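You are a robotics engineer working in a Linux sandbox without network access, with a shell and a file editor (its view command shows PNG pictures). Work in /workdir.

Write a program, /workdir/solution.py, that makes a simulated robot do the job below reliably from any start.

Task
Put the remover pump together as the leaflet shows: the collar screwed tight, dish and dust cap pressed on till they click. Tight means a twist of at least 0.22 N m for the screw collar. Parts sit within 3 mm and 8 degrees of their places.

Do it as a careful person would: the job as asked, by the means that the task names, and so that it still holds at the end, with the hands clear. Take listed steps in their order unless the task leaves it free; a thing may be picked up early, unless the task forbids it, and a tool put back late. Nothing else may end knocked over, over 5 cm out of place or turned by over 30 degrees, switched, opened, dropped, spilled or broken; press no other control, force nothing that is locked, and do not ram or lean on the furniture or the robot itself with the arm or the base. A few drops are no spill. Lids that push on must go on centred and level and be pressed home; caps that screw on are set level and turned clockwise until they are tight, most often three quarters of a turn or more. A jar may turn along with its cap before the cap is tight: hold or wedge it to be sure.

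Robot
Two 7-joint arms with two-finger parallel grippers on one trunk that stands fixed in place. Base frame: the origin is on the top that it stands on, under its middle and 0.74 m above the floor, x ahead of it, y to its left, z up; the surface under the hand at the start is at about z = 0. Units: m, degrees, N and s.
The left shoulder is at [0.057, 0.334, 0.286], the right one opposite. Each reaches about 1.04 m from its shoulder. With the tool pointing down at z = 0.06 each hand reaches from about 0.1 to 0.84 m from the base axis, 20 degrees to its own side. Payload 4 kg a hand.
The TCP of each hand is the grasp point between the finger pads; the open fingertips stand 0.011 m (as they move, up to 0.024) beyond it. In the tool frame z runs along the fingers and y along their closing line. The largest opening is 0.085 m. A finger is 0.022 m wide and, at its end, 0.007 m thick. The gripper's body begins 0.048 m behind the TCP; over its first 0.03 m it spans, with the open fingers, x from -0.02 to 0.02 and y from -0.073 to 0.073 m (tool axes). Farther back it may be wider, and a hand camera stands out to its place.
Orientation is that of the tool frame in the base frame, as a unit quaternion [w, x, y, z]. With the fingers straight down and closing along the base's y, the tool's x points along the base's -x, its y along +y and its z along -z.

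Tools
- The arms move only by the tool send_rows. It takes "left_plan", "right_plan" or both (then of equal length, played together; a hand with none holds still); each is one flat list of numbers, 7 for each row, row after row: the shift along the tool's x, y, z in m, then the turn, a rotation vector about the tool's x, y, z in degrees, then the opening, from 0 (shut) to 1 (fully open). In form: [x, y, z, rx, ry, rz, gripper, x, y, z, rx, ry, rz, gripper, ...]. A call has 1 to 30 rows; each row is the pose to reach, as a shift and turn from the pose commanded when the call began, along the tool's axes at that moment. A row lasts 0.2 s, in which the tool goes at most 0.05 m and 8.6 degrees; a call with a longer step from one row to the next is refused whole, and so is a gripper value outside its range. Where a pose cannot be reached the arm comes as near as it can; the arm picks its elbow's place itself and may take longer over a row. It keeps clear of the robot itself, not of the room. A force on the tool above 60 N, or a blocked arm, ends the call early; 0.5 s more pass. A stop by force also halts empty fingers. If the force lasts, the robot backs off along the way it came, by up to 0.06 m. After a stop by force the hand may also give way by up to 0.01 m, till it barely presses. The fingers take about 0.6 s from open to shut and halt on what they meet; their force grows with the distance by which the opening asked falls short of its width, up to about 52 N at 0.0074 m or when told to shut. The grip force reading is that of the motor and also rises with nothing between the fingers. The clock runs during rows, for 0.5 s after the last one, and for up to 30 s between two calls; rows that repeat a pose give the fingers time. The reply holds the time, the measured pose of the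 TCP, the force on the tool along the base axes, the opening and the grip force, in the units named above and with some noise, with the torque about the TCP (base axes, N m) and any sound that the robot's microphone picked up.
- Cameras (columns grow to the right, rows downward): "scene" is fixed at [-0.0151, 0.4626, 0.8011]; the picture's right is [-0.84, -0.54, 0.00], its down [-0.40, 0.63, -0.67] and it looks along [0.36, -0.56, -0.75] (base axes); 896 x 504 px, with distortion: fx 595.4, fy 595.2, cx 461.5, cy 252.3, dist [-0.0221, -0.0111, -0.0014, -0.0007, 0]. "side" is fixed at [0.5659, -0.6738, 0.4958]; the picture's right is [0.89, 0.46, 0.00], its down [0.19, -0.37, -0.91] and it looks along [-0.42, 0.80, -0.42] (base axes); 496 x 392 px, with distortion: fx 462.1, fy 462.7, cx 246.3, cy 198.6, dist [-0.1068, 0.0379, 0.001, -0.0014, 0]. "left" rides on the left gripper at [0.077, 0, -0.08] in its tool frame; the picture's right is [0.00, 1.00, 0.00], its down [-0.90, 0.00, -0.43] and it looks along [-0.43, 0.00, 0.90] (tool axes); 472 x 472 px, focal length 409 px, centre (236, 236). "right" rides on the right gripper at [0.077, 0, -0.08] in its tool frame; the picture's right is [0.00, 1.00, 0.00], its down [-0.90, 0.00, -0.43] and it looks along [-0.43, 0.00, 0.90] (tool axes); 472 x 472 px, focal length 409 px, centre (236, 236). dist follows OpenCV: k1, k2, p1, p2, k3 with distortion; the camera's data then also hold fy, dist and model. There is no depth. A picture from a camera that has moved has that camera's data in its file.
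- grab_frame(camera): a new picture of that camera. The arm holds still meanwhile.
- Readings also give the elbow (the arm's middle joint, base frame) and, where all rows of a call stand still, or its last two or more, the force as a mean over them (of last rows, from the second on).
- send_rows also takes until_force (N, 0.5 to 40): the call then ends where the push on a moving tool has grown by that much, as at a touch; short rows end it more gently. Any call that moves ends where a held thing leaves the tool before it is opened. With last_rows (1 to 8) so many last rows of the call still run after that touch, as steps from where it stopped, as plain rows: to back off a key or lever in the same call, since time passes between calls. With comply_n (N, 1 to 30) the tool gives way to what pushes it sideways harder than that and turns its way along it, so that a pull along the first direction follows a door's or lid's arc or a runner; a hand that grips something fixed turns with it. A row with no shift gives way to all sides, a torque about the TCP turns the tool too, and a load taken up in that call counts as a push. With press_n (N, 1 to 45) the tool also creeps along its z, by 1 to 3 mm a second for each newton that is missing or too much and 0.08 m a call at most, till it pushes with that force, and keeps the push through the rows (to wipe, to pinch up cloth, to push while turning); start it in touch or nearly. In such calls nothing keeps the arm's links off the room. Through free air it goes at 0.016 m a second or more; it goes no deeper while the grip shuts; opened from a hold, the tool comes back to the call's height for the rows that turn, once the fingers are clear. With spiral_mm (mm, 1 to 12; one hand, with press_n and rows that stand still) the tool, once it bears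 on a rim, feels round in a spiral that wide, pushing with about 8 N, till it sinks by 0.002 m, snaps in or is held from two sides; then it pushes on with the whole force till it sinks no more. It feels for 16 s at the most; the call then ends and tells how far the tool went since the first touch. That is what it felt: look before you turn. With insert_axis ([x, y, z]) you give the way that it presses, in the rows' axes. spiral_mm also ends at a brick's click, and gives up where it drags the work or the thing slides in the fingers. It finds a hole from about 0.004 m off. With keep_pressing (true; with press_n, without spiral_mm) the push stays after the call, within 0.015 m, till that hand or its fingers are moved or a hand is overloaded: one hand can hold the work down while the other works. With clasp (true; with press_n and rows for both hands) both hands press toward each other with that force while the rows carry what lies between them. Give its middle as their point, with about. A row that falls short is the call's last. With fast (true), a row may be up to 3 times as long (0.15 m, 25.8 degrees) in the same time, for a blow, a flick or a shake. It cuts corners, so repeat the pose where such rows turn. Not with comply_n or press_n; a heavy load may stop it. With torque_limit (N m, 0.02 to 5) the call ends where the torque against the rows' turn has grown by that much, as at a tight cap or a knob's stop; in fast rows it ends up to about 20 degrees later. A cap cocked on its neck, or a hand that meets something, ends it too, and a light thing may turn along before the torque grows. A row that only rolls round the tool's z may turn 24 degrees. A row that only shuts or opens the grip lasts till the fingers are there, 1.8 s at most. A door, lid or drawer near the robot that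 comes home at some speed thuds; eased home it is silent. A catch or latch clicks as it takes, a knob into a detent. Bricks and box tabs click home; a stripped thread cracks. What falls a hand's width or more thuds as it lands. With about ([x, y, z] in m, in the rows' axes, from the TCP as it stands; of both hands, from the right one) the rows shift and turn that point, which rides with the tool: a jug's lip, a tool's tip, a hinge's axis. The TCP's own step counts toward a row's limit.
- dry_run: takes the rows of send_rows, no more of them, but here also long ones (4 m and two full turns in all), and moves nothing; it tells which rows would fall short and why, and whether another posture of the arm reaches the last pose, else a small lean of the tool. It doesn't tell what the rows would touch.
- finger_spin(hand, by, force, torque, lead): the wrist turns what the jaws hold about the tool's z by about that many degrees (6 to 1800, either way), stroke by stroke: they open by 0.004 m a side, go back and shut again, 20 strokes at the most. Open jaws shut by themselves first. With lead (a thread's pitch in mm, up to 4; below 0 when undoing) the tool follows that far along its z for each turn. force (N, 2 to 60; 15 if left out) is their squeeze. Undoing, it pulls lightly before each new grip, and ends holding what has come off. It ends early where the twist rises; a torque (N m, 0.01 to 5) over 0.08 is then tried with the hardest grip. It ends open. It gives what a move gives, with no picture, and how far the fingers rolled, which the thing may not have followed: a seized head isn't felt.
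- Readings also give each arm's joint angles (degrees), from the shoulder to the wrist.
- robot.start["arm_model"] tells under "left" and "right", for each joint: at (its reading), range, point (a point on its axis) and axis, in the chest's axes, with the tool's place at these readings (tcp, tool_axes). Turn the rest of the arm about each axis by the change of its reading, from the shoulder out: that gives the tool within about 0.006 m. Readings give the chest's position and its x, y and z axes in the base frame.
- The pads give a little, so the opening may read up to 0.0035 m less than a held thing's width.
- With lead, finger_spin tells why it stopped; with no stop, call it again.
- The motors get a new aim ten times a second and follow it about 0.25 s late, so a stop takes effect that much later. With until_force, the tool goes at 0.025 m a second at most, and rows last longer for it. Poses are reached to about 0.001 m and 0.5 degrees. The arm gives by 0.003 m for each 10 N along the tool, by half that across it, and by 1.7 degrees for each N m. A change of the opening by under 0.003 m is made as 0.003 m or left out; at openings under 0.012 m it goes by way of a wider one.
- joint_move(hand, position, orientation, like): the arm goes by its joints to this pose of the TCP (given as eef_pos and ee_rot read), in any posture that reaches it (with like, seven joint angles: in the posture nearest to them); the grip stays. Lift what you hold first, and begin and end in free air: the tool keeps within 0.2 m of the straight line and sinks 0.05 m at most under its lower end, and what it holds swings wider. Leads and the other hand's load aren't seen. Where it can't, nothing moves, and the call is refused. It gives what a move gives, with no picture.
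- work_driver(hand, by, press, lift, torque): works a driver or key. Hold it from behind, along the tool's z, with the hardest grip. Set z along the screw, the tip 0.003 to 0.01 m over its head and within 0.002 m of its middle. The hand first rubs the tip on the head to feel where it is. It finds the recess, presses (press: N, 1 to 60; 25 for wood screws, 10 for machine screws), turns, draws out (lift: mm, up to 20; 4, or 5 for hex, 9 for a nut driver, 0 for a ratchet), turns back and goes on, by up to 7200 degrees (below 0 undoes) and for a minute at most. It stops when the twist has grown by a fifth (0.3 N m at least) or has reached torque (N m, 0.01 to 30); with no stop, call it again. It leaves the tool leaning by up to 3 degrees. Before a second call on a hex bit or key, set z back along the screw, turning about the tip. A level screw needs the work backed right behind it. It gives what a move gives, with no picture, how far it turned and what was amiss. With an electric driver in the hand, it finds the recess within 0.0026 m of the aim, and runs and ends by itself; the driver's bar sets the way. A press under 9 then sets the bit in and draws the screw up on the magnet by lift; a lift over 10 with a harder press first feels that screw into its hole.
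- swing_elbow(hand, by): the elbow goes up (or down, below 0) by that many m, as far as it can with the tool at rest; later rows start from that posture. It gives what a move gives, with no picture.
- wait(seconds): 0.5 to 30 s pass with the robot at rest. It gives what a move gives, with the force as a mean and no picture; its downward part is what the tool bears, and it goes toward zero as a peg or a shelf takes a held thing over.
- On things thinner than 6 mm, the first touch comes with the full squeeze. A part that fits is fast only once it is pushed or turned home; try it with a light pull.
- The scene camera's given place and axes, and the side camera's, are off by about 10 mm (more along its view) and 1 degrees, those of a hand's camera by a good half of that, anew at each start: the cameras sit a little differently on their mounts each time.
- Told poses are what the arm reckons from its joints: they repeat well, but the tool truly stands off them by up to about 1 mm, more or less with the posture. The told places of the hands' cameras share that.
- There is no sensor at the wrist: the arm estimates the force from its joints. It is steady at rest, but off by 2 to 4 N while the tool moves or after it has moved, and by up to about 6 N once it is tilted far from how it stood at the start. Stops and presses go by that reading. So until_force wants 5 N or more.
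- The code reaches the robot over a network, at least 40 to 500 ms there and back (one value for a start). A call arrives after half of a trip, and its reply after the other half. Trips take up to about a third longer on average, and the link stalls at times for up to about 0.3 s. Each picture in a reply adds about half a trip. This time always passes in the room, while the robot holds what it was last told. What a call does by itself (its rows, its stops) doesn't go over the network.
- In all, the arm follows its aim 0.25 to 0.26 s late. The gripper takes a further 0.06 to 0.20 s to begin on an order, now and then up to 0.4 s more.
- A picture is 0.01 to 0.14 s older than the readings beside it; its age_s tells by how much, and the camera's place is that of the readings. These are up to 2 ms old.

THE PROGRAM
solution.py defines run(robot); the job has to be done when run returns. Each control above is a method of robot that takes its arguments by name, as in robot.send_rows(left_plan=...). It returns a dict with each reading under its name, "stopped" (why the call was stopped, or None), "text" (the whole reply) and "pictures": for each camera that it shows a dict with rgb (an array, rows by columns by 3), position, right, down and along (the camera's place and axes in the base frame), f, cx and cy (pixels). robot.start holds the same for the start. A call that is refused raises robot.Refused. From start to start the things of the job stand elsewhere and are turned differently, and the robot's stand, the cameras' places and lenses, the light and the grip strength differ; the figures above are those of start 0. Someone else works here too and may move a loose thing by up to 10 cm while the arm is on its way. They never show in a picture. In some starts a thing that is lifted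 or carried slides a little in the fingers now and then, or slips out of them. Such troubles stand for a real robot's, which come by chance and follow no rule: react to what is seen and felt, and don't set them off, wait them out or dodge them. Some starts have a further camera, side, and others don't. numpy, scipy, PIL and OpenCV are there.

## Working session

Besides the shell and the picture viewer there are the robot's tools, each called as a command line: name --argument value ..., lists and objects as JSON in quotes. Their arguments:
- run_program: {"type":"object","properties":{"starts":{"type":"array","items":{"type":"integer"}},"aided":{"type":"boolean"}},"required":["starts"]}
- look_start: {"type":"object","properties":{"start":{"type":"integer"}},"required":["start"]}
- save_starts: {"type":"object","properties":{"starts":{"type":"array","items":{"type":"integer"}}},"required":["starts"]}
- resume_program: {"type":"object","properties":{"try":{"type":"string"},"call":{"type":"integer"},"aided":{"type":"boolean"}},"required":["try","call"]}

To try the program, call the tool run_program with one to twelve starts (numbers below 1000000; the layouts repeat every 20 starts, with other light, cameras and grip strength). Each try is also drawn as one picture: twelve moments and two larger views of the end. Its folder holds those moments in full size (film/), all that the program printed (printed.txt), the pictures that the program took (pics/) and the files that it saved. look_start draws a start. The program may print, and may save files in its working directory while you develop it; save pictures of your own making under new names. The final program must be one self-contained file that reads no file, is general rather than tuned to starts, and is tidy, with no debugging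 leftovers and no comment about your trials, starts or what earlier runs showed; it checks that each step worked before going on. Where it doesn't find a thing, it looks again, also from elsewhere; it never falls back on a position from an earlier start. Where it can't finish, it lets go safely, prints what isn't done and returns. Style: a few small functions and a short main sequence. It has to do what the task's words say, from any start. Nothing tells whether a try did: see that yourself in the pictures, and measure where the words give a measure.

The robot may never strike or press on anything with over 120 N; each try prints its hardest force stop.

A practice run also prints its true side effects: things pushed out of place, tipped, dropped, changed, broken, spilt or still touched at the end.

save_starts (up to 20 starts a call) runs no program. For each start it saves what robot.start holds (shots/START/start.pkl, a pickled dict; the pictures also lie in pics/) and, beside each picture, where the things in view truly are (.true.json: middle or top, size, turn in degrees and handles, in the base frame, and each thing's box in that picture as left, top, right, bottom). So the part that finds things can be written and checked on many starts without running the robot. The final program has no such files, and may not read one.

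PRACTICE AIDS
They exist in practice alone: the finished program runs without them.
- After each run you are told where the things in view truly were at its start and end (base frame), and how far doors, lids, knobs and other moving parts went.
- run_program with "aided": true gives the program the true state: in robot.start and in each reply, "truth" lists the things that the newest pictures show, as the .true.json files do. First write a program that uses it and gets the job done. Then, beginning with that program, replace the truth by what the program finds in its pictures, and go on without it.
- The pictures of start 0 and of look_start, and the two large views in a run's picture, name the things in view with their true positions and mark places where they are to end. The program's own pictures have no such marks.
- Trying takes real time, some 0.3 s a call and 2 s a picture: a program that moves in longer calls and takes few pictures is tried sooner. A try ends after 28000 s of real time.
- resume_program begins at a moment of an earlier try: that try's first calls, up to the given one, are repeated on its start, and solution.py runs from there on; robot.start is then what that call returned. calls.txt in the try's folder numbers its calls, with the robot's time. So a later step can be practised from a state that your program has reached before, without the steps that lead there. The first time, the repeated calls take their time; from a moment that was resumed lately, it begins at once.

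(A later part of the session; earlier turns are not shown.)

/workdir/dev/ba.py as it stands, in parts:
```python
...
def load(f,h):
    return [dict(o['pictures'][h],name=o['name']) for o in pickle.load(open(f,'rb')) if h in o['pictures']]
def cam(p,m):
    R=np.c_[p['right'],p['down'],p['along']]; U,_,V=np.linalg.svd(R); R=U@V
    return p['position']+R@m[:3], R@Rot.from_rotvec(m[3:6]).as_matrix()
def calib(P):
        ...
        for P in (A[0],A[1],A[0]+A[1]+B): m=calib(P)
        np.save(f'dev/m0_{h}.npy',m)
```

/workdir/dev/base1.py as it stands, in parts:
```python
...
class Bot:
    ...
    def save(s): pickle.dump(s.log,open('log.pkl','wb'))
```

View /workdir/v/a.png

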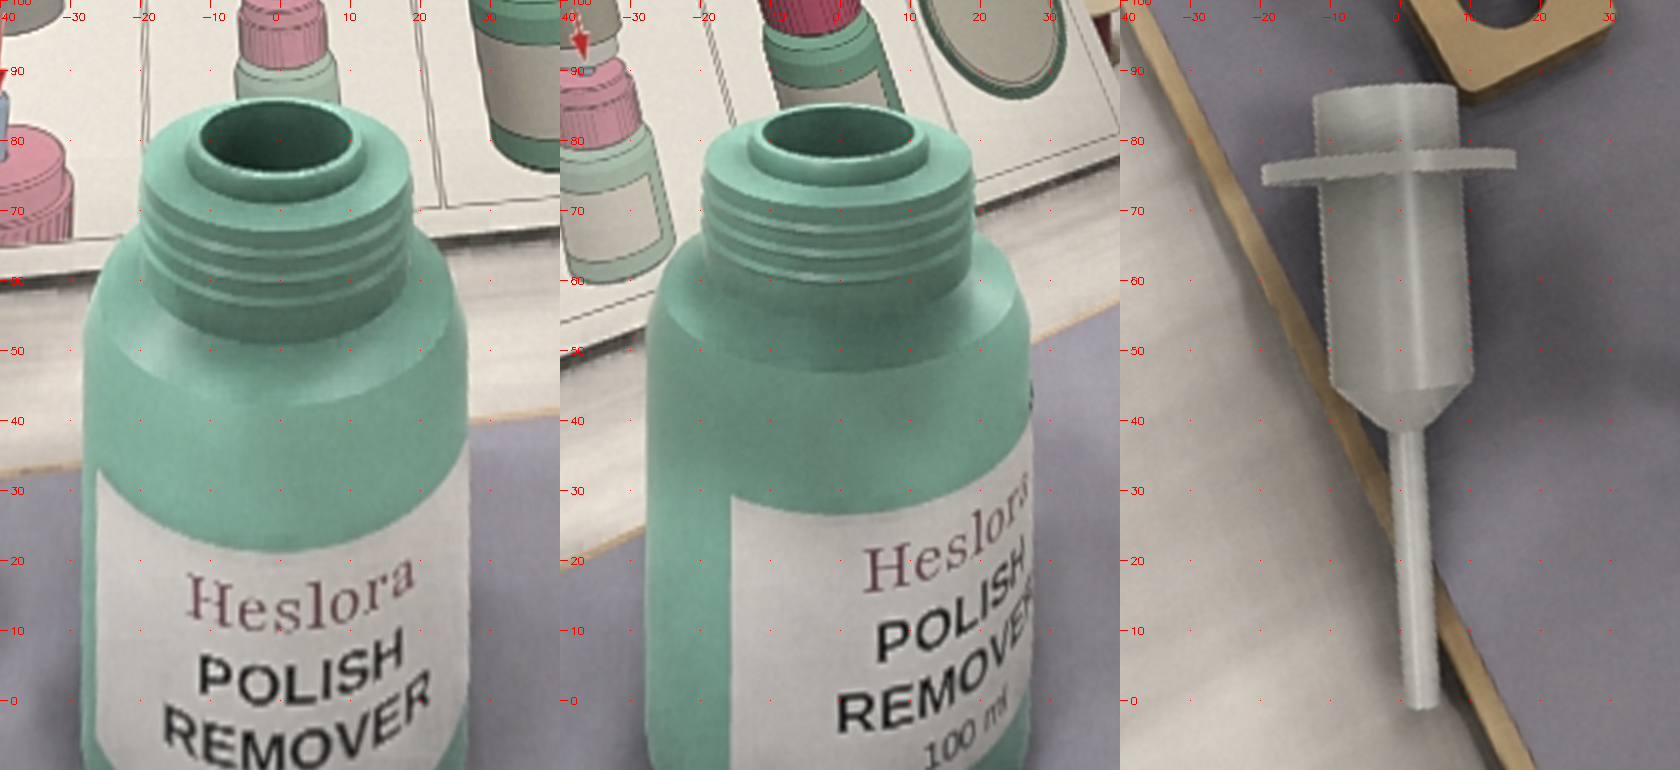

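```bash
mkdir -p /workdir/src && cd /workdir && cat > src/a_geometry.py <<'EOF'
import itertools

import cv2
import numpy as np
from scipy.spatial.transform import Rotation

MM = 0.001
X, Y, Z = np.eye(3)


# ---------------------------------------------------------------- poses (4 x 4 matrices)

def unit(v):
    return np.asarray(v, float) / np.linalg.norm(v, axis=-1, keepdims=True)


def frame(place=(0, 0, 0), axes=np.eye(3)):
    pose = np.eye(4)
    pose[:3, :3], pose[:3, 3] = axes, place
    return pose


def turn(vector):
    """The pose that turns by a rotation vector in degrees."""
    return frame(axes=Rotation.from_rotvec(vector, degrees=True).as_matrix())


def turn_of(pose):
    return Rotation.from_matrix(pose[:3, :3]).as_rotvec(degrees=True)


def inverse(pose):
    return frame(-pose[:3, 3] @ pose[:3, :3], pose[:3, :3].T)


def carry(pose, points):
    return np.asarray(points) @ pose[:3, :3].T + pose[:3, 3]


def angle(a, b):
    return np.degrees(np.arccos(np.clip(unit(a) @ unit(b), -1, 1)))


def swing(a, b):
    """The shortest turn that takes direction a to direction b."""
    normal = np.cross(a, b)
    return turn(angle(a, b) * unit(normal if np.linalg.norm(normal) > 1e-9 else np.cross(a, [.6, .7, .1])))
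EOF
cat > src/b_shapes.py <<'EOF'


# ---------------------------------------------------------------- shapes

class Round:
    """A turned part, given by its section as (radius, height) corners in mm."""

    def __init__(self, *section):
        self.section = np.array(section, float) * MM
        self.radius, self.height = self.section.max(0)
        self.solid = np.zeros((400, 160), np.uint8)
        cv2.fillPoly(self.solid, [np.int32((np.array(section) + (0, 2)) * 4)], 1)
        self.solid = cv2.erode(self.solid, np.ones((3, 3), np.uint8))

    def contains(self, points):
        radius = np.minimum(np.hypot(points[..., 0], points[..., 1]) * 4000, 159)
        height = np.clip(points[..., 2] * 4000 + 8, 0, 399)
        return self.solid[np.int32(height + .5), np.int32(radius + .5)] > 0

    def hides(self, points, eye):
        steps = np.cumsum(np.linspace(.5, 2.5, 40))[:, None, None] * MM
        return self.contains(points + steps * unit(eye - points)).any(0)

    def edges(self, eye, spacing):
        """Points and tangents of the rims and flanks that are seen from the eye."""
        far, bearing = np.hypot(eye[0], eye[1]) + 1e-9, np.arctan2(eye[1], eye[0])
        points, tangents = [], []
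        for (r0, h0), (r1, h1) in zip(self.section, np.roll(self.section, -1, 0)):
            if r0 > 0:
                a = np.linspace(0, 2 * np.pi, max(8, int(2 * np.pi * r0 / spacing)), endpoint=False)
                points.append(np.c_[r0 * np.cos(a), r0 * np.sin(a), h0 + 0 * a])
                tangents.append(np.c_[-np.sin(a), np.cos(a), 0 * a])
            count = int((h1 - h0) / spacing)
            cosine = (r0 + (r1 - r0) / (h1 - h0) * (eye[2] - h0)) / far if count > 0 else 1
            for a in (bearing + np.arccos(cosine), bearing - np.arccos(cosine)) if abs(cosine) < 1 else ():
                ends = np.array([[r * np.cos(a), r * np.sin(a), h] for r, h in ((r0, h0), (r1, h1))])
                points.append(np.linspace(*ends, 2 * count + 1)[1::2])
                tangents.append(np.tile(unit(ends[1] - ends[0]), (count, 1)))
        points, tangents = np.vstack(points), np.vstack(tangents)
        seen = ~self.hides(points, eye)
        return points[seen], tangents[seen]


class Lines:
    """A thing that is known by some of its edges, given as polylines in mm."""

    def __init__(self, *polylines):
        self.segments = [np.array(pair) * MM for line in polylines for pair in zip(line, line[1:])]

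    def edges(self, eye, spacing):
        runs = [np.linspace(a, b, 2 * max(1, int(np.linalg.norm(b - a) / spacing / 2)) + 1)[1::2] for a, b in self.segments]
        return np.vstack(runs), np.vstack([np.tile(unit(b - a), (len(run), 1)) for run, (a, b) in zip(runs, self.segments)])


def oblong(x, y, z, half_x, half_y):
    return [(x + i * half_x, y + j * half_y, z) for i, j in ((1, 1), (1, -1), (-1, -1), (-1, 1), (1, 1))]


BOTTLE = Round((0, 0), (27, 0), (27, 55), (18.5, 60), (19, 77), (13, 77), (13, 81), (10.9, 81), (10.9, 3), (0, 3))
SEAL = Round((14.2, 0), (18.5, 0), (18.5, 4), (14.2, 4))
BARREL = Round((0, 0), (2.5, 0), (2.5, 39), (10.2, 46), (10.2, 75), (18, 75), (18, 78), (10.2, 78), (10.2, 87), (8, 87), (8, 50), (0, 50))
SPRING = Round((5.3, 0), (6.8, 0), (6.8, 28), (5.3, 28))
PLUNGER = Round((0, 0), (7, 0), (7, 9), (3.5, 9), (3.5, 32), (0, 32))
COLLAR = Round((20, 0), (23.5, 0), (23.5, 20), (21, 20), (21, 31), (4.5, 31), (4.5, 28), (20, 28))
DISH = Round((0, 0), (19.5, 0), (19.5, 15), (18, 15), (0, 9))
CAP = Round((22, 0), (24, 0), (24, 39), (23, 40), (0, 40), (0, 38), (22, 38))
BOARD = Lines(oblong(0, 0, 10, 87, 227), oblong(40, 85, 74, 17, 17), oblong(40, 150, 18, 15, 15))
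EOF
cat > src/c_fit.py <<'EOF'


# ---------------------------------------------------------------- measuring in pictures

class View:
    """A hand camera's picture. Mount corrects the told camera pose and is shared by that camera's views."""

    def __init__(self, picture, mount):
        self.lab = cv2.cvtColor(cv2.GaussianBlur(picture["rgb"].astype(np.float32) / 255, (0, 0), .6), cv2.COLOR_RGB2Lab)
        axes = Rotation.from_matrix(np.c_[picture["right"], picture["down"], picture["along"]]).as_matrix()
        self.told, self.mount = frame(picture["position"], axes), mount
        self.focal, self.centre = picture["f"], np.array([picture["cx"], picture["cy"]]) - .5

    @property
    def pose(self):
        return self.told @ self.mount

    def project(self, points):
        local = carry(inverse(self.pose), points)
        return local[..., :2] / np.maximum(local[..., 2:], MM) * self.focal + self.centre

    def shows(self, points):
        pixels = self.project(points)
        u, v = pixels[:, 0], pixels[:, 1]
        return (np.abs(pixels - self.centre) < self.centre - 4).all(1) & ((v < 300) | (abs(u - 236) < 120))

    def outline(self, shape, pose, spacing=2 * MM):
        """A thing's visible edges: places, pixels and normals in the picture."""
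        points, tangents = shape.edges(carry(inverse(pose), self.pose[:3, 3]), spacing)
        points, ahead = carry(pose, points), carry(pose, points + tangents * 1e-4)
        seen = self.shows(points)
        pixels = self.project(points[seen])
        along = self.project(ahead[seen]) - pixels + 1e-12
        return points[seen], pixels, unit(along[:, ::-1] * (1, -1))

    def nearest_edges(self, pixels, normals, reach):
        """How far along each normal the likeliest edge lies (pixels), and its strength from 0 to 1."""
        offsets = np.arange(-reach - 1.5, reach + 1.6, .5)
        grid = np.float32(pixels[:, None] + offsets[:, None] * normals[:, None])
        side = np.float32(normals[:, None, ::-1] * (1, -1))
        colours = sum(cv2.remap(self.lab, grid + k * side, None, cv2.INTER_LINEAR, borderMode=cv2.BORDER_REPLICATE) for k in (-1, 0, 1)) / 3
        slope = np.linalg.norm(colours[:, 3:] - colours[:, :-3], axis=2)
        before, here, after, offsets = slope[:, :-2], slope[:, 1:-1], slope[:, 2:], offsets[1:-4] + .75
        strength = np.where((here >= before) & (here > after), here ** 2 / (here ** 2 + 16), 0)
        pick = np.arange(len(pixels)), (strength * np.exp(-(offsets / reach) ** 2)).argmax(1)
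        fine = .25 * (after - before)[pick] / np.maximum((2 * here - before - after)[pick], 1e-6)
        return offsets[pick[1]] + np.clip(fine, -.25, .25), strength[pick]

    def sensitivity(self, points, normals):
        """Pixels along each normal for each metre that its point moves."""
        local = carry(inverse(self.pose), points)
        rate = np.c_[normals, -(normals * local[:, :2]).sum(1) / local[:, 2]] * self.focal / local[:, 2:]
        return rate @ self.pose[:3, :3].T


def nudged(pose, step, pivot):
    """The pose after a small shift and a turn (radians) about a pivot."""
    return frame(pivot + step[:3]) @ turn(np.degrees(step[3:])) @ frame(-pivot) @ pose


def fit(things, views, reaches=(6, 4, 3, 2, 2, 1.5), mount=None):
    """Move things [shape, pose, freedom], and a camera's mount if given, till their edges meet those seen."""
    size = 6 * len(things) + 6
    freedom = np.concatenate([thing[2] for thing in things] + [[6 * MM] * 3 + [.015] * 3 if mount is not None else [1e-7] * 6])
    poses, moved = [thing[1] for thing in things], np.zeros(size)
    for reach in reaches:
        rows, misses, weights = [np.zeros((0, size))], [[]], [[]]
        for (k, thing), view in itertools.product(enumerate(things), views):
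            points, pixels, normals = view.outline(thing[0], poses[k])
            if len(points):
                miss, strength = view.nearest_edges(pixels, normals, reach)
                rate, camera = view.sensitivity(points, normals), view.pose
                row = np.zeros((len(points), size))
                row[:, 6 * k:6 * k + 6] = np.c_[rate, np.cross(points - poses[k][:3, 3], rate)]
                row[:, -6:] = -np.c_[rate @ camera[:3, :3], np.cross(points - camera[:3, 3], rate) @ camera[:3, :3]]
                rows.append(row), misses.append(miss), weights.append(strength)
        rows, misses, weights, step = np.vstack(rows), np.concatenate(misses), np.concatenate(weights), np.zeros(size)
        for scale in (reach, reach / 2, reach / 3, reach / 4):
            trust = weights / (1 + ((misses - rows @ step) / scale) ** 2) ** 2 / 4
            step = np.linalg.solve(rows.T * trust @ rows + np.diag(freedom ** -2.), rows.T * trust @ misses - moved / freedom ** 2)
        moved += step
        poses = [nudged(pose, step[6 * k:6 * k + 6], pose[:3, 3]) for k, pose in enumerate(poses)]
        if mount is not None:
            mount[:] = mount @ nudged(np.eye(4), step[-6:], np.zeros(3))
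    return poses
EOF
cat > dev/lib.py <<'EOF'
import glob,pickle,json,sys
for _f in sorted(glob.glob('/workdir/src/[a-c]_*.py')): exec(compile(open(_f).read(),_f,'exec'))
def views(f,h,mount):
    out=[]
    for o in pickle.load(open(f,'rb')):
        if h in o['pictures']:
            v=View(o['pictures'][h],mount); v.rgb=o['pictures'][h]['rgb']; v.name=o.get('name'); v.o=o; out.append(v)
    return out
def truth(s):
    T={}
    for f in glob.glob(f'/workdir/shots/{s%20}/pics/*.true.json'):
        for t in json.load(open(f))['things']: T[t['name'].split()[-1]]=t
    return T
def overlay(v,things,sc=3,crop=None,col=(0,0,255)):
    im=cv2.resize(v.rgb[...,::-1],None,fx=sc,fy=sc,interpolation=cv2.INTER_CUBIC)
    for sh,pose in things:
        _,px,_=v.outline(sh,pose)
        for p in px: cv2.circle(im,tuple(int(x) for x in ((p+.5)*sc-.5)*16),14,col,-1,cv2.LINE_AA,4)
    if crop is not None:
        c,r=crop; c=np.int32((v.project(np.array(c))+.5)*sc); r=int(r*sc)
        im=cv2.copyMakeBorder(im,2000,2000,2000,2000,0); c=np.clip(c,-1000,2400)+2000; im=im[c[1]-r:c[1]+r,c[0]-r:c[0]+r].copy()
    cv2.putText(im,str(v.name),(3,14),0,.5,(0,255,255)); return im
def mont(ims,cols,f='v/a.png'):
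    h=max(i.shape[0] for i in ims); w=max(i.shape[1] for i in ims)
    M=np.zeros((-(-len(ims)//cols)*h,cols*w,3),np.uint8)
    for k,i in enumerate(ims): M[k//cols*h:k//cols*h+i.shape[0],k%cols*w:k%cols*w+i.shape[1]]=i
    cv2.imwrite(f,M)
np.set_printoptions(precision=2,suppress=True,linewidth=170)
EOF
cat > dev/t1.py <<'EOF'
exec(open('dev/lib.py').read())
M={}
for h in('left','right'):
    m=np.load(f'dev/m0_{h}.npy'); M[h]=frame(m[:3])@turn(np.degrees(m[3:6]))
V={h:views('runs/003_start0/log.pkl',h,M[h])+views('runs/005_start0/log.pkl',h,M[h]) for h in M}
T=truth(0)
board=frame([.286,-.004,0])@turn(Z*7)
v={x.name:x for x in V['left']}
def rect(v,z,s=3.6):
    U,W=np.meshgrid(np.arange(-50,240,1/s),np.arange(-100,100,1/s)); P=carry(board,np.dstack([W,U,U*0+z])/1000)
    im=cv2.remap(v.rgb[...,::-1].copy(),np.float32(v.project(P)),None,cv2.INTER_CUBIC)
    for k in range(-50,240,10):
        cv2.putText(im,str(k),(int((k+50)*s)-8,10),0,.3,(0,0,255))
        for j in range(-100,100,10): im[int((j+100)*s),int((k+50)*s)]=(0,0,255)
    for j in range(-100,100,10): cv2.putText(im,str(j),(0,int((j+100)*s)+3),0,.3,(0,0,255))
    return im
mont([rect(v['ov1'],18),rect(v['ov1'],74)[:,:800]],2)
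EOF
python3 dev/t1.py
```

```text
(no output)
```

View /workdir/v/a.png

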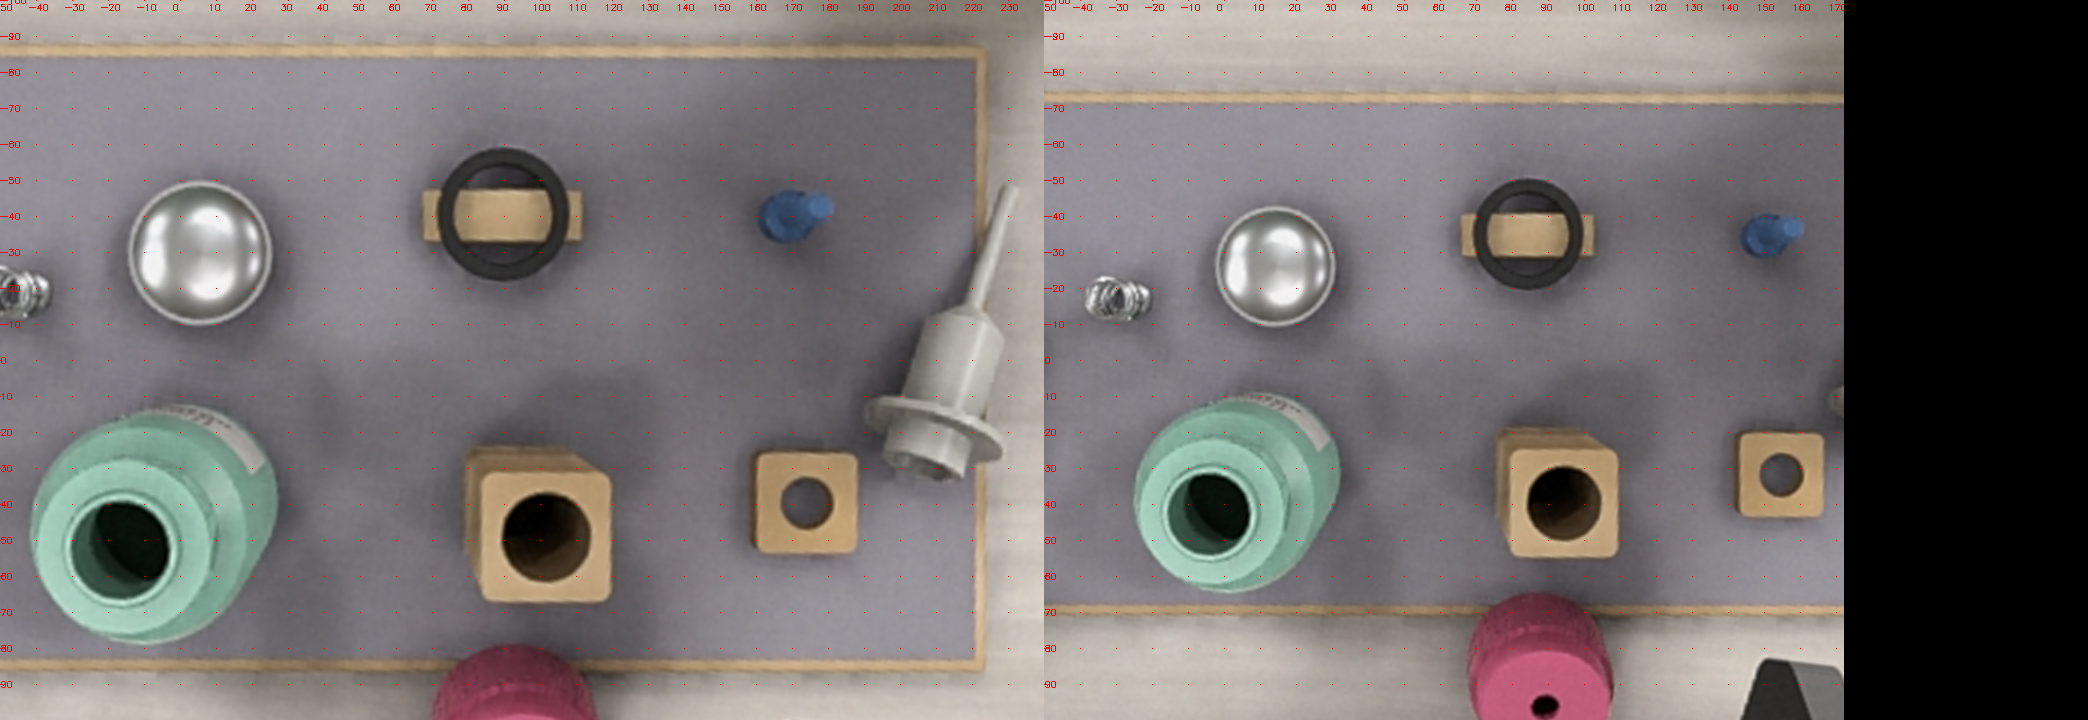

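```bash
cd /workdir; sed -i 's/^BOARD = .*/BOARD = Lines(oblong(0, 0, 10, 86, 226), oblong(40, 94, 74, 15, 15), oblong(40, 174, 18, 14, 14))/' src/b_shapes.py
cat > dev/t2.py <<'EOF'
exec(open('dev/lib.py').read())
M={}
for h in('left','right'):
    m=np.load(f'dev/m0_{h}.npy'); M[h]=frame(m[:3])@turn(np.degrees(m[3:6]))
V={h:views('runs/003_start0/log.pkl',h,M[h])+views('runs/005_start0/log.pkl',h,M[h]) for h in M}
T=truth(0)
FLAT=[.01,.01,1e-5,1e-5,1e-5,.1]; FREE=[.005]*3+[.1]*3
SH=dict(bottle=BOTTLE,seal=SEAL,barrel=BARREL,spring=SPRING,plunger=PLUNGER,collar=COLLAR,dish=DISH,cap=CAP)
def init(n):
    t=T[n]; p=frame(t['centre'])
    if n=='barrel': p=p@turn(Z*-21)@turn(Y*76)
    if n=='collar': p=p@turn(Z*7)@turn(Y*14)
    return p@frame([0,0,-SH[n].height/2])
def shape_fit(sh,pose,vs,reach=2.5):
    S=sh.section; A=[];b=[];w=[]
    for v in vs:
        pts,px,nr=v.outline(sh,pose,MM)
        if not len(pts): continue
        m,s=v.nearest_edges(px,nr,reach); g=v.sensitivity(pts,nr)@pose[:3,:3]; L=carry(inverse(pose),pts)
        rh=np.c_[np.hypot(L[:,0],L[:,1]),L[:,2]]; gr=(g[:,:2]*L[:,:2]).sum(1)/rh[:,0]
        for q,a,c,mm,ss in zip(rh,gr,g[:,2],m,s):
            row=np.zeros(S.shape); d=np.linalg.norm(S-q,axis=1)
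            if d.min()<1e-6: row[d.argmin()]=a,c
            else:
                for i in range(len(S)):
                    j=(i+1)%len(S); l=np.linalg.norm(S[j]-S[i])
                    if abs(d[i]+d[j]-l)<1e-7: row[i]=np.array([a,c])*d[j]/l; row[j]=np.array([a,c])*d[i]/l
            A.append(row.ravel()*MM); b.append(mm); w.append(ss)
    A,b,w=map(np.array,(A,b,w)); x=np.zeros(A.shape[1])
    for sc in (2,1,.7,.5,.5):
        t=w/(1+((b-A@x)/sc)**2)**2; x=np.linalg.solve(A.T*t@A+np.eye(len(x))*10,A.T*t@b)
    for i in range(len(S)):
        k=(abs(A[:,2*i])+abs(A[:,2*i+1]))>0
        print('   ',S[i]*1e3,'->',S[i]*1e3+x[2*i:2*i+2],k.sum(),round(t[k].mean(),2) if k.any() else '')
if __name__=='__main__':
  for h in M:
    board=frame([.286,-.004,0])@turn(Z*7)
    P=fit([[BOARD,board,FLAT],[BOTTLE,init('bottle'),FLAT],[SEAL,init('seal'),FLAT]],V[h],(8,6,4,3,2,2,1.5),M[h])
    print(h,M[h][:3,3]*1e3,turn_of(M[h]),[p[:3,3]*1e3 for p in P],turn_of(P[0]))
    np.save(f'dev/M0_{h}.npy',M[h])
    for a,b in BOARD.segments:
        L=Lines([a*1e3,b*1e3]); A=[];m=[]
        for v in V[h]:
            pts,px,nr=v.outline(L,P[0])
            if len(pts):
                mm,s=v.nearest_edges(px,nr,3); g=v.sensitivity(pts,nr)@P[0][:3,:3]; A.append(g*MM); m.append(mm)
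        if not A or h=='right': continue
        A=np.vstack(A);m=np.concatenate(m);x=np.zeros(3)
        for sc in (2,1,.5,.5):
            t=1/(1+((m-A@x)/sc)**2)**2; x=np.linalg.solve(A.T*t@A+np.eye(3),A.T*t@m)
        print((a+b)*500,x,len(m),round(t.mean(),2))
    ims=[]
    for n in (('bottle','seal','barrel','plunger','collar') if h=='left' else ('cap','dish','spring')):
        p=fit([[SH[n],init(n),FREE]],V[h])[0]; print(n,carry(p,[0,0,SH[n].height/2])*1e3,p[:3,2])
        shape_fit(SH[n],p,V[h])
        for v in [v for v in V[h] if v.name.startswith(n)][:2]: ims.append(overlay(v,[(SH[n],p)],2,(carry(p,[0,0,SH[n].height/2]),110)) if n in('bottle','barrel') else overlay(v,[(SH[n],p)],3.4,(carry(p,[0,0,SH[n].height/2]),64)))
    if h=='left': I=ims
  mont(I+ims,4)
EOF
time python3 dev/t2.py
```

```text
left [ 1.78 -7.53  2.  ] [ 0.13  0.2  -0.23] [array([285.8 ,  -3.37,  -0.  ]), array([325.58,   1.38,  10.5 ]), array([235.13,  80.85,  18.  ])] [-0.   -0.    6.99]
[86.  0. 10.] [ 0.05  0.   -0.16] 826 0.35
[   0. -226.   10.] [-0.    0.08 -0.19] 6 0.96
[-86.   0.  10.] [-0.14 -0.   -0.45] 763 0.65
[  0. 226.  10.] [ 0.   -0.01 -0.59] 430 0.48
[55. 94. 74.] [-0.01 -0.   -0.06] 62 0.54
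[40. 79. 74.] [ 0.    0.4  -0.12] 81 0.11
[25. 94. 74.] [ 0.08  0.   -0.2 ] 69 0.6
[ 40. 109.  74.] [-0.    0.78  0.11] 55 0.62
[ 54. 174.  18.] [-0.16  0.    0.36] 72 0.44
[ 40. 160.  18.] [ 0.    0.86 -0.01] 77 0.52
[ 26. 174.  18.] [0.1  0.   0.39] 78 0.47
[ 40. 188.  18.] [0.   0.67 0.03] 72 0.37
bottle [325.5    1.37  51.69] [ 0. -0.  1.]
    [0. 0.] -> [0. 0.] 0 
    [27.  0.] -> [27.04  0.53] 1662 0.39
    [27. 55.] -> [27.11 54.74] 2216 0.33
    [18.5 60. ] -> [18.38 60.01] 666 0.18
    [19. 77.] -> [19.02 76.95] 1287 0.36
    [13. 77.] -> [13.17 77.17] 399 0.27
    [13. 81.] -> [12.66 80.92] 793 0.2
    [10.9 81. ] -> [10.78 80.31] 612 0.34
    [10.9  3. ] -> [10.78  2.97] 120 0.07
    [0. 3.] -> [0. 3.] 0 
seal [235.17  80.62  19.44] [ 0.   -0.04  1.  ]
    [14.2  0. ] -> [14.01  0.51] 483 0.42
    [18.5  0. ] -> [18.27  0.47] 951 0.4
    [18.5  4. ] -> [18.47  3.73] 1752 0.4
    [14.2  4. ] -> [14.01  3.97] 1297 0.22
barrel [249.24 212.47  19.46] [ 0.93 -0.29  0.25]
    [0. 0.] -> [0. 0.] 0 
    [2.5 0. ] -> [ 2.4  -0.02] 965 0.39
    [ 2.5 39. ] -> [ 2.51 38.74] 1075 0.39
    [10.2 46. ] -> [10.3  46.05] 1037 0.39
    [10.2 75. ] -> [10.31 75.19] 745 0.35
    [18. 75.] -> [18.08 75.15] 844 0.35
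    [18. 78.] -> [17.89 77.81] 858 0.36
    [10.2 78. ] -> [10.35 77.8 ] 349 0.37
    [10.2 87. ] -> [10.13 87.3 ] 713 0.35
    [ 8. 87.] -> [ 8.15 86.96] 250 0.38
    [ 8. 50.] -> [ 8. 50.] 0 
    [ 0. 50.] -> [ 0. 50.] 0 
plunger [225.54 160.22  26.86] [ 0.01 -0.02  1.  ]
    [0. 0.] -> [0. 0.] 0 
    [7. 0.] -> [6.86 0.26] 649 0.37
    [7. 9.] -> [7.14 8.9 ] 855 0.35
    [3.5 9. ] -> [3.84 8.93] 854 0.24
    [ 3.5 32. ] -> [ 3.36 31.72] 958 0.22
    [ 0. 32.] -> [ 0. 32.] 0 
collar [381.11 103.16  20.35] [0.25 0.04 0.97]
    [20.  0.] -> [19.99 -0.01] 28 0.02
    [23.5  0. ] -> [23.43 -0.08] 1207 0.34
    [23.5 20. ] -> [23.56 20.46] 1187 0.33
    [21. 20.] -> [21.07 20.16] 765 0.19
    [21. 31.] -> [20.5  30.66] 1182 0.27
    [ 4.5 31. ] -> [ 4.28 30.77] 186 0.39
    [ 4.5 28. ] -> [ 4.69 28.06] 71 0.21
    [20. 28.] -> [20. 28.] 0 
right [ 0.74  0.91 -7.2 ] [-0.04 -0.08  0.73] [array([285.64,  -2.77,  -0.  ]), array([325.56,   1.5 ,  10.5 ]), array([235.14,  81.37,  18.  ])] [ 0.   -0.    6.96]
cap [ 308.45 -106.35   29.35] [-0.    0.01  1.  ]
    [22.  0.] -> [22.02  0.  ] 29 0.01
    [24.  0.] -> [24.03  0.49] 1617 0.42
    [24. 39.] -> [23.99 38.72] 2217 0.54
    [23. 40.] -> [22.91 40.34] 1420 0.18
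    [ 0. 40.] -> [ 0. 40.] 0 
    [ 0. 38.] -> [ 0. 38.] 0 
    [22. 38.] -> [22. 38.] 0 
dish [256.22   0.14  17.67] [-0.01 -0.01  1.  ]
    [0. 0.] -> [0. 0.] 0 
    [19.5  0. ] -> [19.33 -0.3 ] 937 0.25
    [19.5 15. ] -> [19.54 14.89] 1670 0.51
    [18. 15.] -> [18.13 15.04] 1250 0.52
    [0. 9.] -> [0. 9.] 0 
spring [273.64 -49.29  23.33] [-0.03  0.01  1.  ]
    [5.3 0. ] -> [ 5.5  -0.02] 72 0.26
    [6.8 0. ] -> [ 6.46 -0.13] 1031 0.25
    [ 6.8 28. ] -> [ 6.71 28.01] 1313 0.3
    [ 5.3 28. ] -> [ 5.34 27.9 ] 462 0.38
real	0m3.349s
user	0m4.133s
sys	0m0.314s
```

View /workdir/v/a.png

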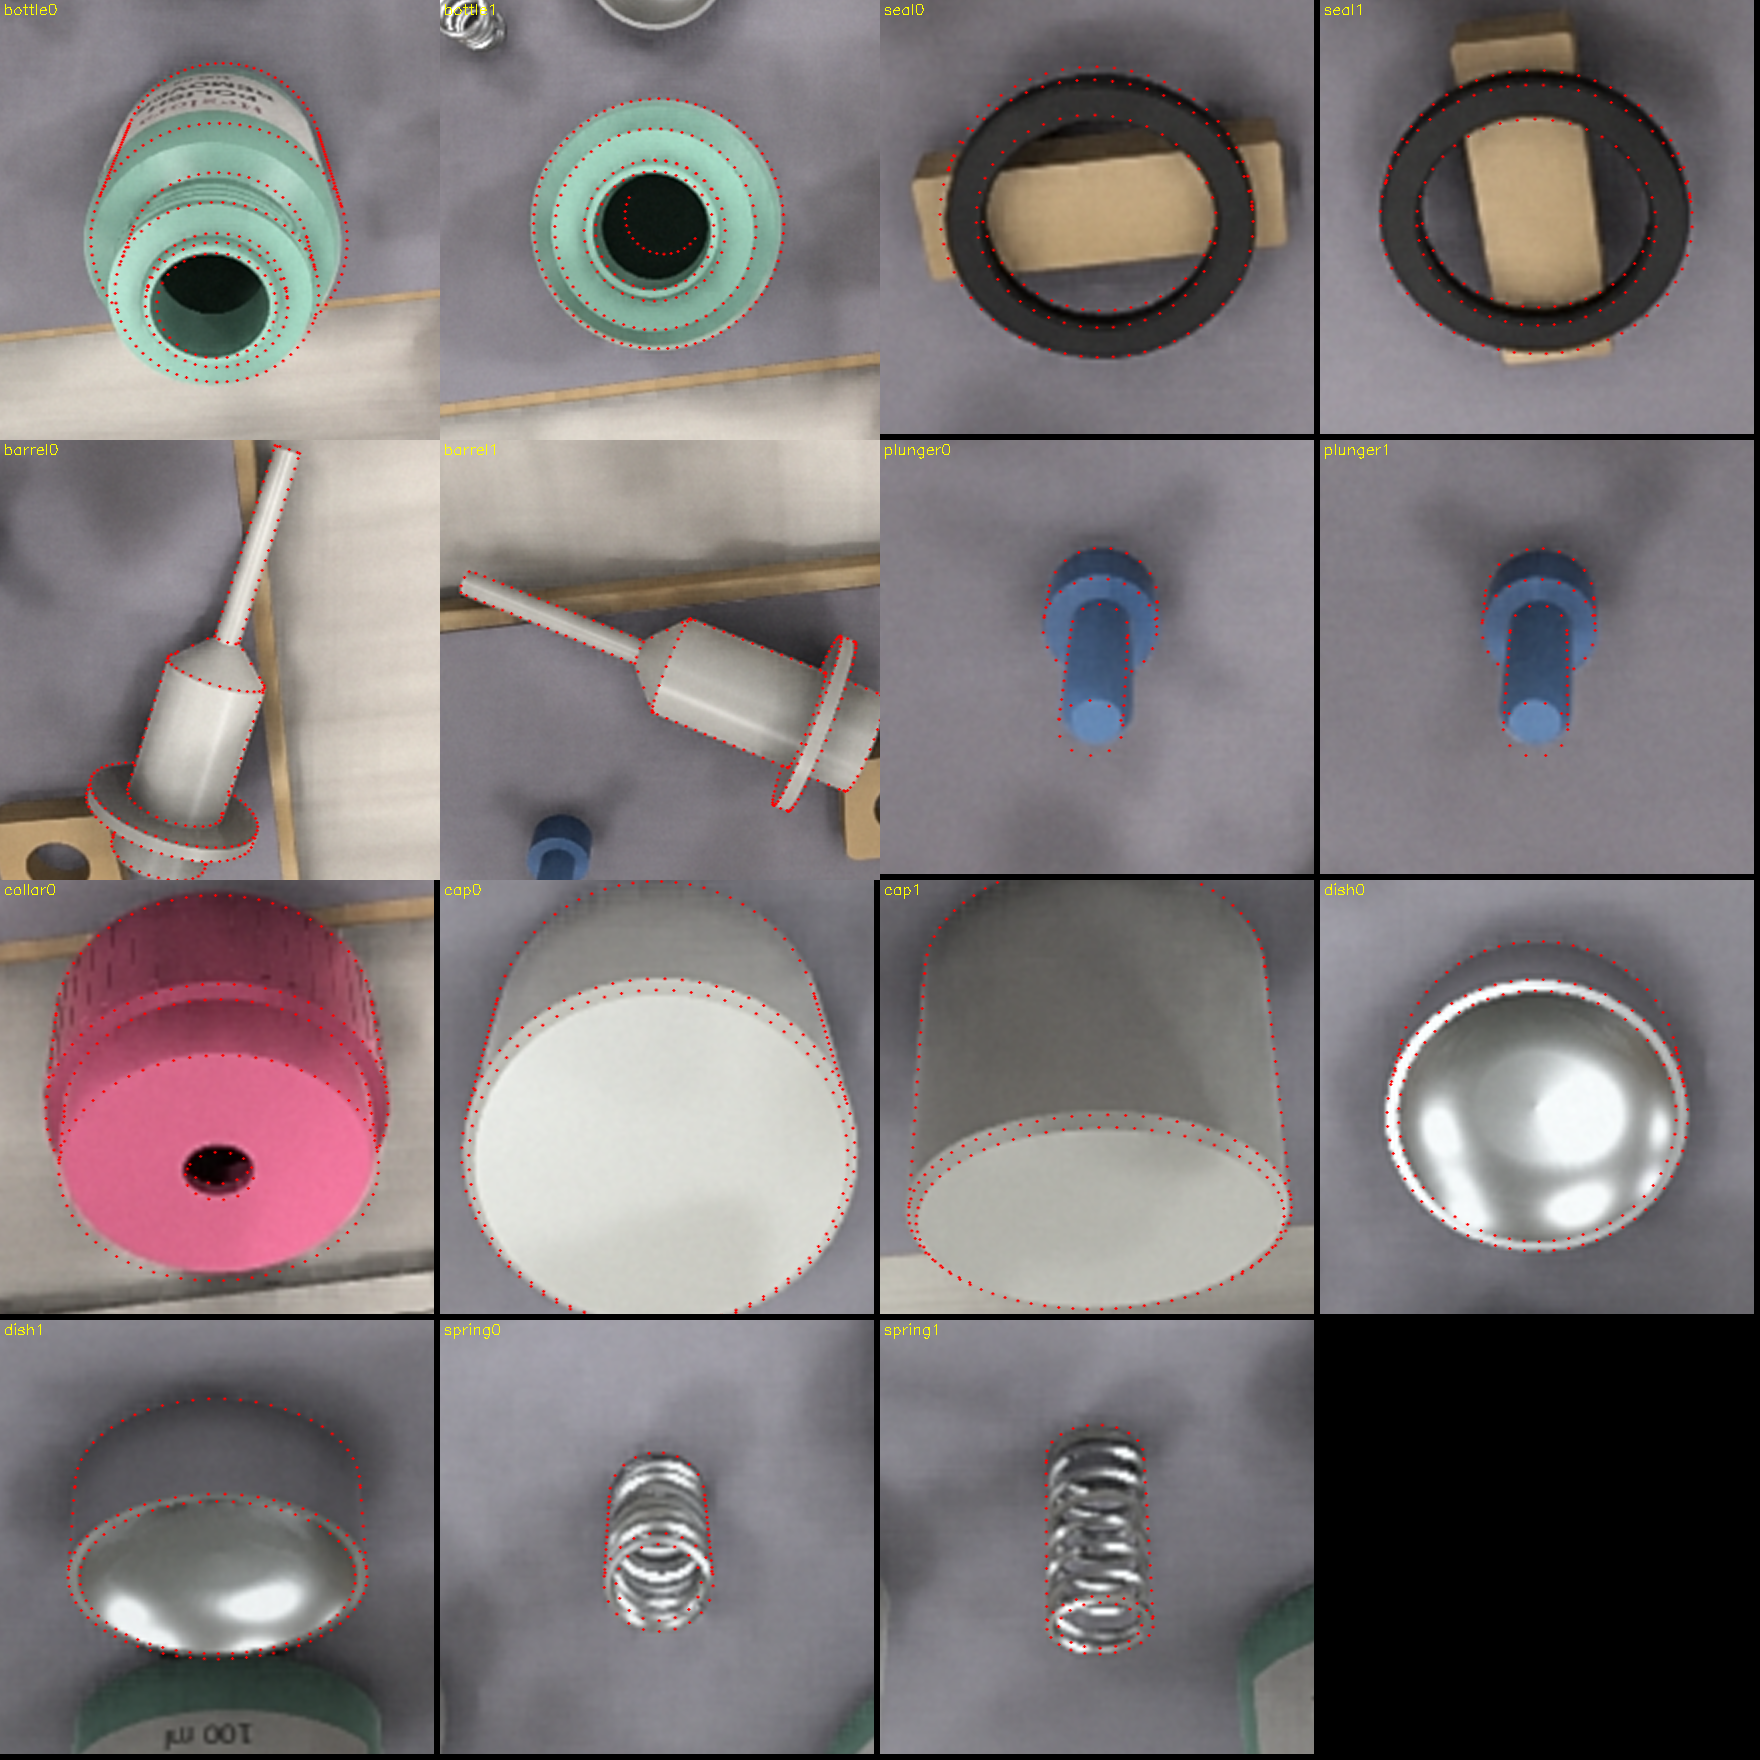

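```bash
cd /workdir; python3 - <<'EOF'
import re
s=open('src/b_shapes.py').read()
i=s.index('BOTTLE = ')
s=s[:i]+'''BOTTLE = Round((0, 0), (27, 0), (27, 55), (18.3, 60), (19, 77), (13.2, 77), (13.2, 80), (12.2, 81), (10.9, 80.4), (10.9, 58), (0, 58))
SEAL = Round((14, .3), (18.4, .3), (18.4, 3.7), (14, 3.7))
BARREL = Round((0, 0), (2.4, 0), (2.5, 38.7), (10.3, 46), (10.3, 75), (18, 75), (18, 77.8), (10.3, 77.8), (10.2, 87), (8.1, 87), (7.7, 55), (0, 55))
SPRING = Round((5.3, 0), (6.6, 0), (6.6, 28), (5.3, 28))
PLUNGER = Round((0, 0), (7, 0), (7, 9), (4, 9), (4, 30.5), (2.9, 32), (0, 32))
COLLAR = Round((20, 0), (23.4, 0), (23.4, 20.3), (21, 20.3), (20.4, 30.6), (4.4, 30.6), (4.4, 28), (20, 28))
DISH = Round((0, 0), (19.5, 0), (19.5, 15), (18.1, 15), (0, 9))
CAP = Round((22, 0), (24, 0), (24, 38.5), (22.7, 40), (0, 40), (0, 38), (22, 38))
BOARD = Lines(oblong(0, 0, 10, 86, 226), oblong(40, 94.6, 74, 15, 15.2), oblong(40, 174.7, 18, 14, 14))
'''
open('src/b_shapes.py','w').write(s)
s=open('dev/t2.py').read()
s=s.replace("        pts,px,nr=v.outline(sh,pose,MM)\n","        pose=fit([[sh,pose0,[.0005]*3+[.003]*3]],[v],(3,2,2))[0]\n        pts,px,nr=v.outline(sh,pose,MM)\n").replace("A=[];b=[];w=[]","A=[];b=[];w=[];pose0=pose").replace("np.eye(len(x))*10","np.eye(len(x))*3").replace("or h=='right'","or True")
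open('dev/t2.py','w').write(s)
EOF
python3 dev/t2.py | grep -v ' 0 $'
```

```text
left [ 1.76 -7.54  2.06] [ 0.13  0.2  -0.24] [array([285.82,  -3.35,  -0.  ]), array([325.59,   1.38,  10.5 ]), array([235.13,  80.92,  18.15])] [-0. -0.  7.]
bottle [325.5    1.39  51.55] [ 0. -0.  1.]
    [27.  0.] -> [27.06  1.  ] 1661 0.51
    [27. 55.] -> [27.06 55.09] 2216 0.47
    [18.3 60. ] -> [18.21 60.27] 654 0.23
    [19. 77.] -> [19.03 77.06] 1298 0.59
    [13.2 77. ] -> [13.15 77.21] 491 0.43
    [13.2 80. ] -> [13.14 80.26] 768 0.17
    [12.2 81. ] -> [12.21 80.4 ] 688 0.39
    [10.9 80.4] -> [10.75 80.12] 612 0.72
    [10.9 58. ] -> [11.4  58.22] 210 0.27
seal [235.11  80.9   19.84] [-0.01 -0.02  1.  ]
    [14.   0.3] -> [13.57  0.95] 749 0.57
    [18.4  0.3] -> [18.35  0.52] 1006 0.68
    [18.4  3.7] -> [18.37  3.55] 1700 0.55
    [14.   3.7] -> [13.81  3.67] 1265 0.23
barrel [249.31 212.46  19.45] [ 0.93 -0.29  0.24]
    [2.4 0. ] -> [2.43 0.03] 954 0.55
    [ 2.5 38.7] -> [ 2.49 38.63] 1067 0.56
    [10.3 46. ] -> [10.29 46.04] 1047 0.64
    [10.3 75. ] -> [10.32 75.06] 736 0.6
    [18. 75.] -> [17.94 75.03] 823 0.59
    [18.  77.8] -> [17.91 77.7 ] 837 0.6
    [10.3 77.8] -> [10.41 77.72] 344 0.49
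    [10.2 87. ] -> [10.12 87.22] 715 0.5
    [ 8.1 87. ] -> [ 8.48 86.99] 250 0.4
plunger [225.51 160.5   26.78] [0. 0. 1.]
    [7. 0.] -> [6.9  0.49] 648 0.59
    [7. 9.] -> [7.12 9.07] 840 0.57
    [4. 9.] -> [3.89 9.06] 828 0.5
    [ 4.  30.5] -> [ 3.95 29.84] 960 0.41
    [ 2.9 32. ] -> [ 2.81 31.69] 258 0.46
collar [380.97 103.05  20.5 ] [0.25 0.04 0.97]
    [20.  0.] -> [19.95  0.02] 63 0.02
    [23.4  0. ] -> [23.39 -0.26] 1226 0.5
    [23.4 20.3] -> [23.54 20.52] 1214 0.48
    [21.  20.3] -> [21.13 20.83] 762 0.35
    [20.4 30.6] -> [20.28 30.5 ] 1144 0.46
    [ 4.4 30.6] -> [ 4.34 30.62] 180 0.66
    [ 4.4 28. ] -> [ 4.71 28.33] 72 0.38
    [20. 28.] -> [19.98 28.06] 34 0.02
right [ 0.78  1.02 -7.25] [-0.02 -0.09  0.76] [array([285.69,  -2.85,  -0.  ]), array([325.57,   1.47,  10.5 ]), array([235.21,  81.2 ,  18.15])] [ 0.   -0.    6.94]
cap [ 308.47 -106.37   29.74] [-0.  0.  1.]
    [22.  0.] -> [22.02  0.  ] 29 0.0
    [24.  0.] -> [24.07  0.32] 1597 0.54
    [24.  38.5] -> [24.02 38.37] 2195 0.71
    [22.7 40. ] -> [22.63 40.2 ] 1398 0.34
dish [256.29   0.16  17.66] [-0.01 -0.01  1.  ]
    [19.5  0. ] -> [19.37 -0.16] 939 0.3
    [19.5 15. ] -> [19.54 14.95] 1668 0.62
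    [18.1 15. ] -> [18.13 15.1 ] 1249 0.63
spring [273.45 -49.12  23.46] [-0.02 -0.    1.  ]
    [5.3 0. ] -> [5.83 0.01] 68 0.27
    [6.6 0. ] -> [ 6.41 -0.09] 1096 0.29
    [ 6.6 28. ] -> [ 6.66 28.04] 1356 0.33
    [ 5.3 28. ] -> [ 5.29 27.94] 462 0.41
```

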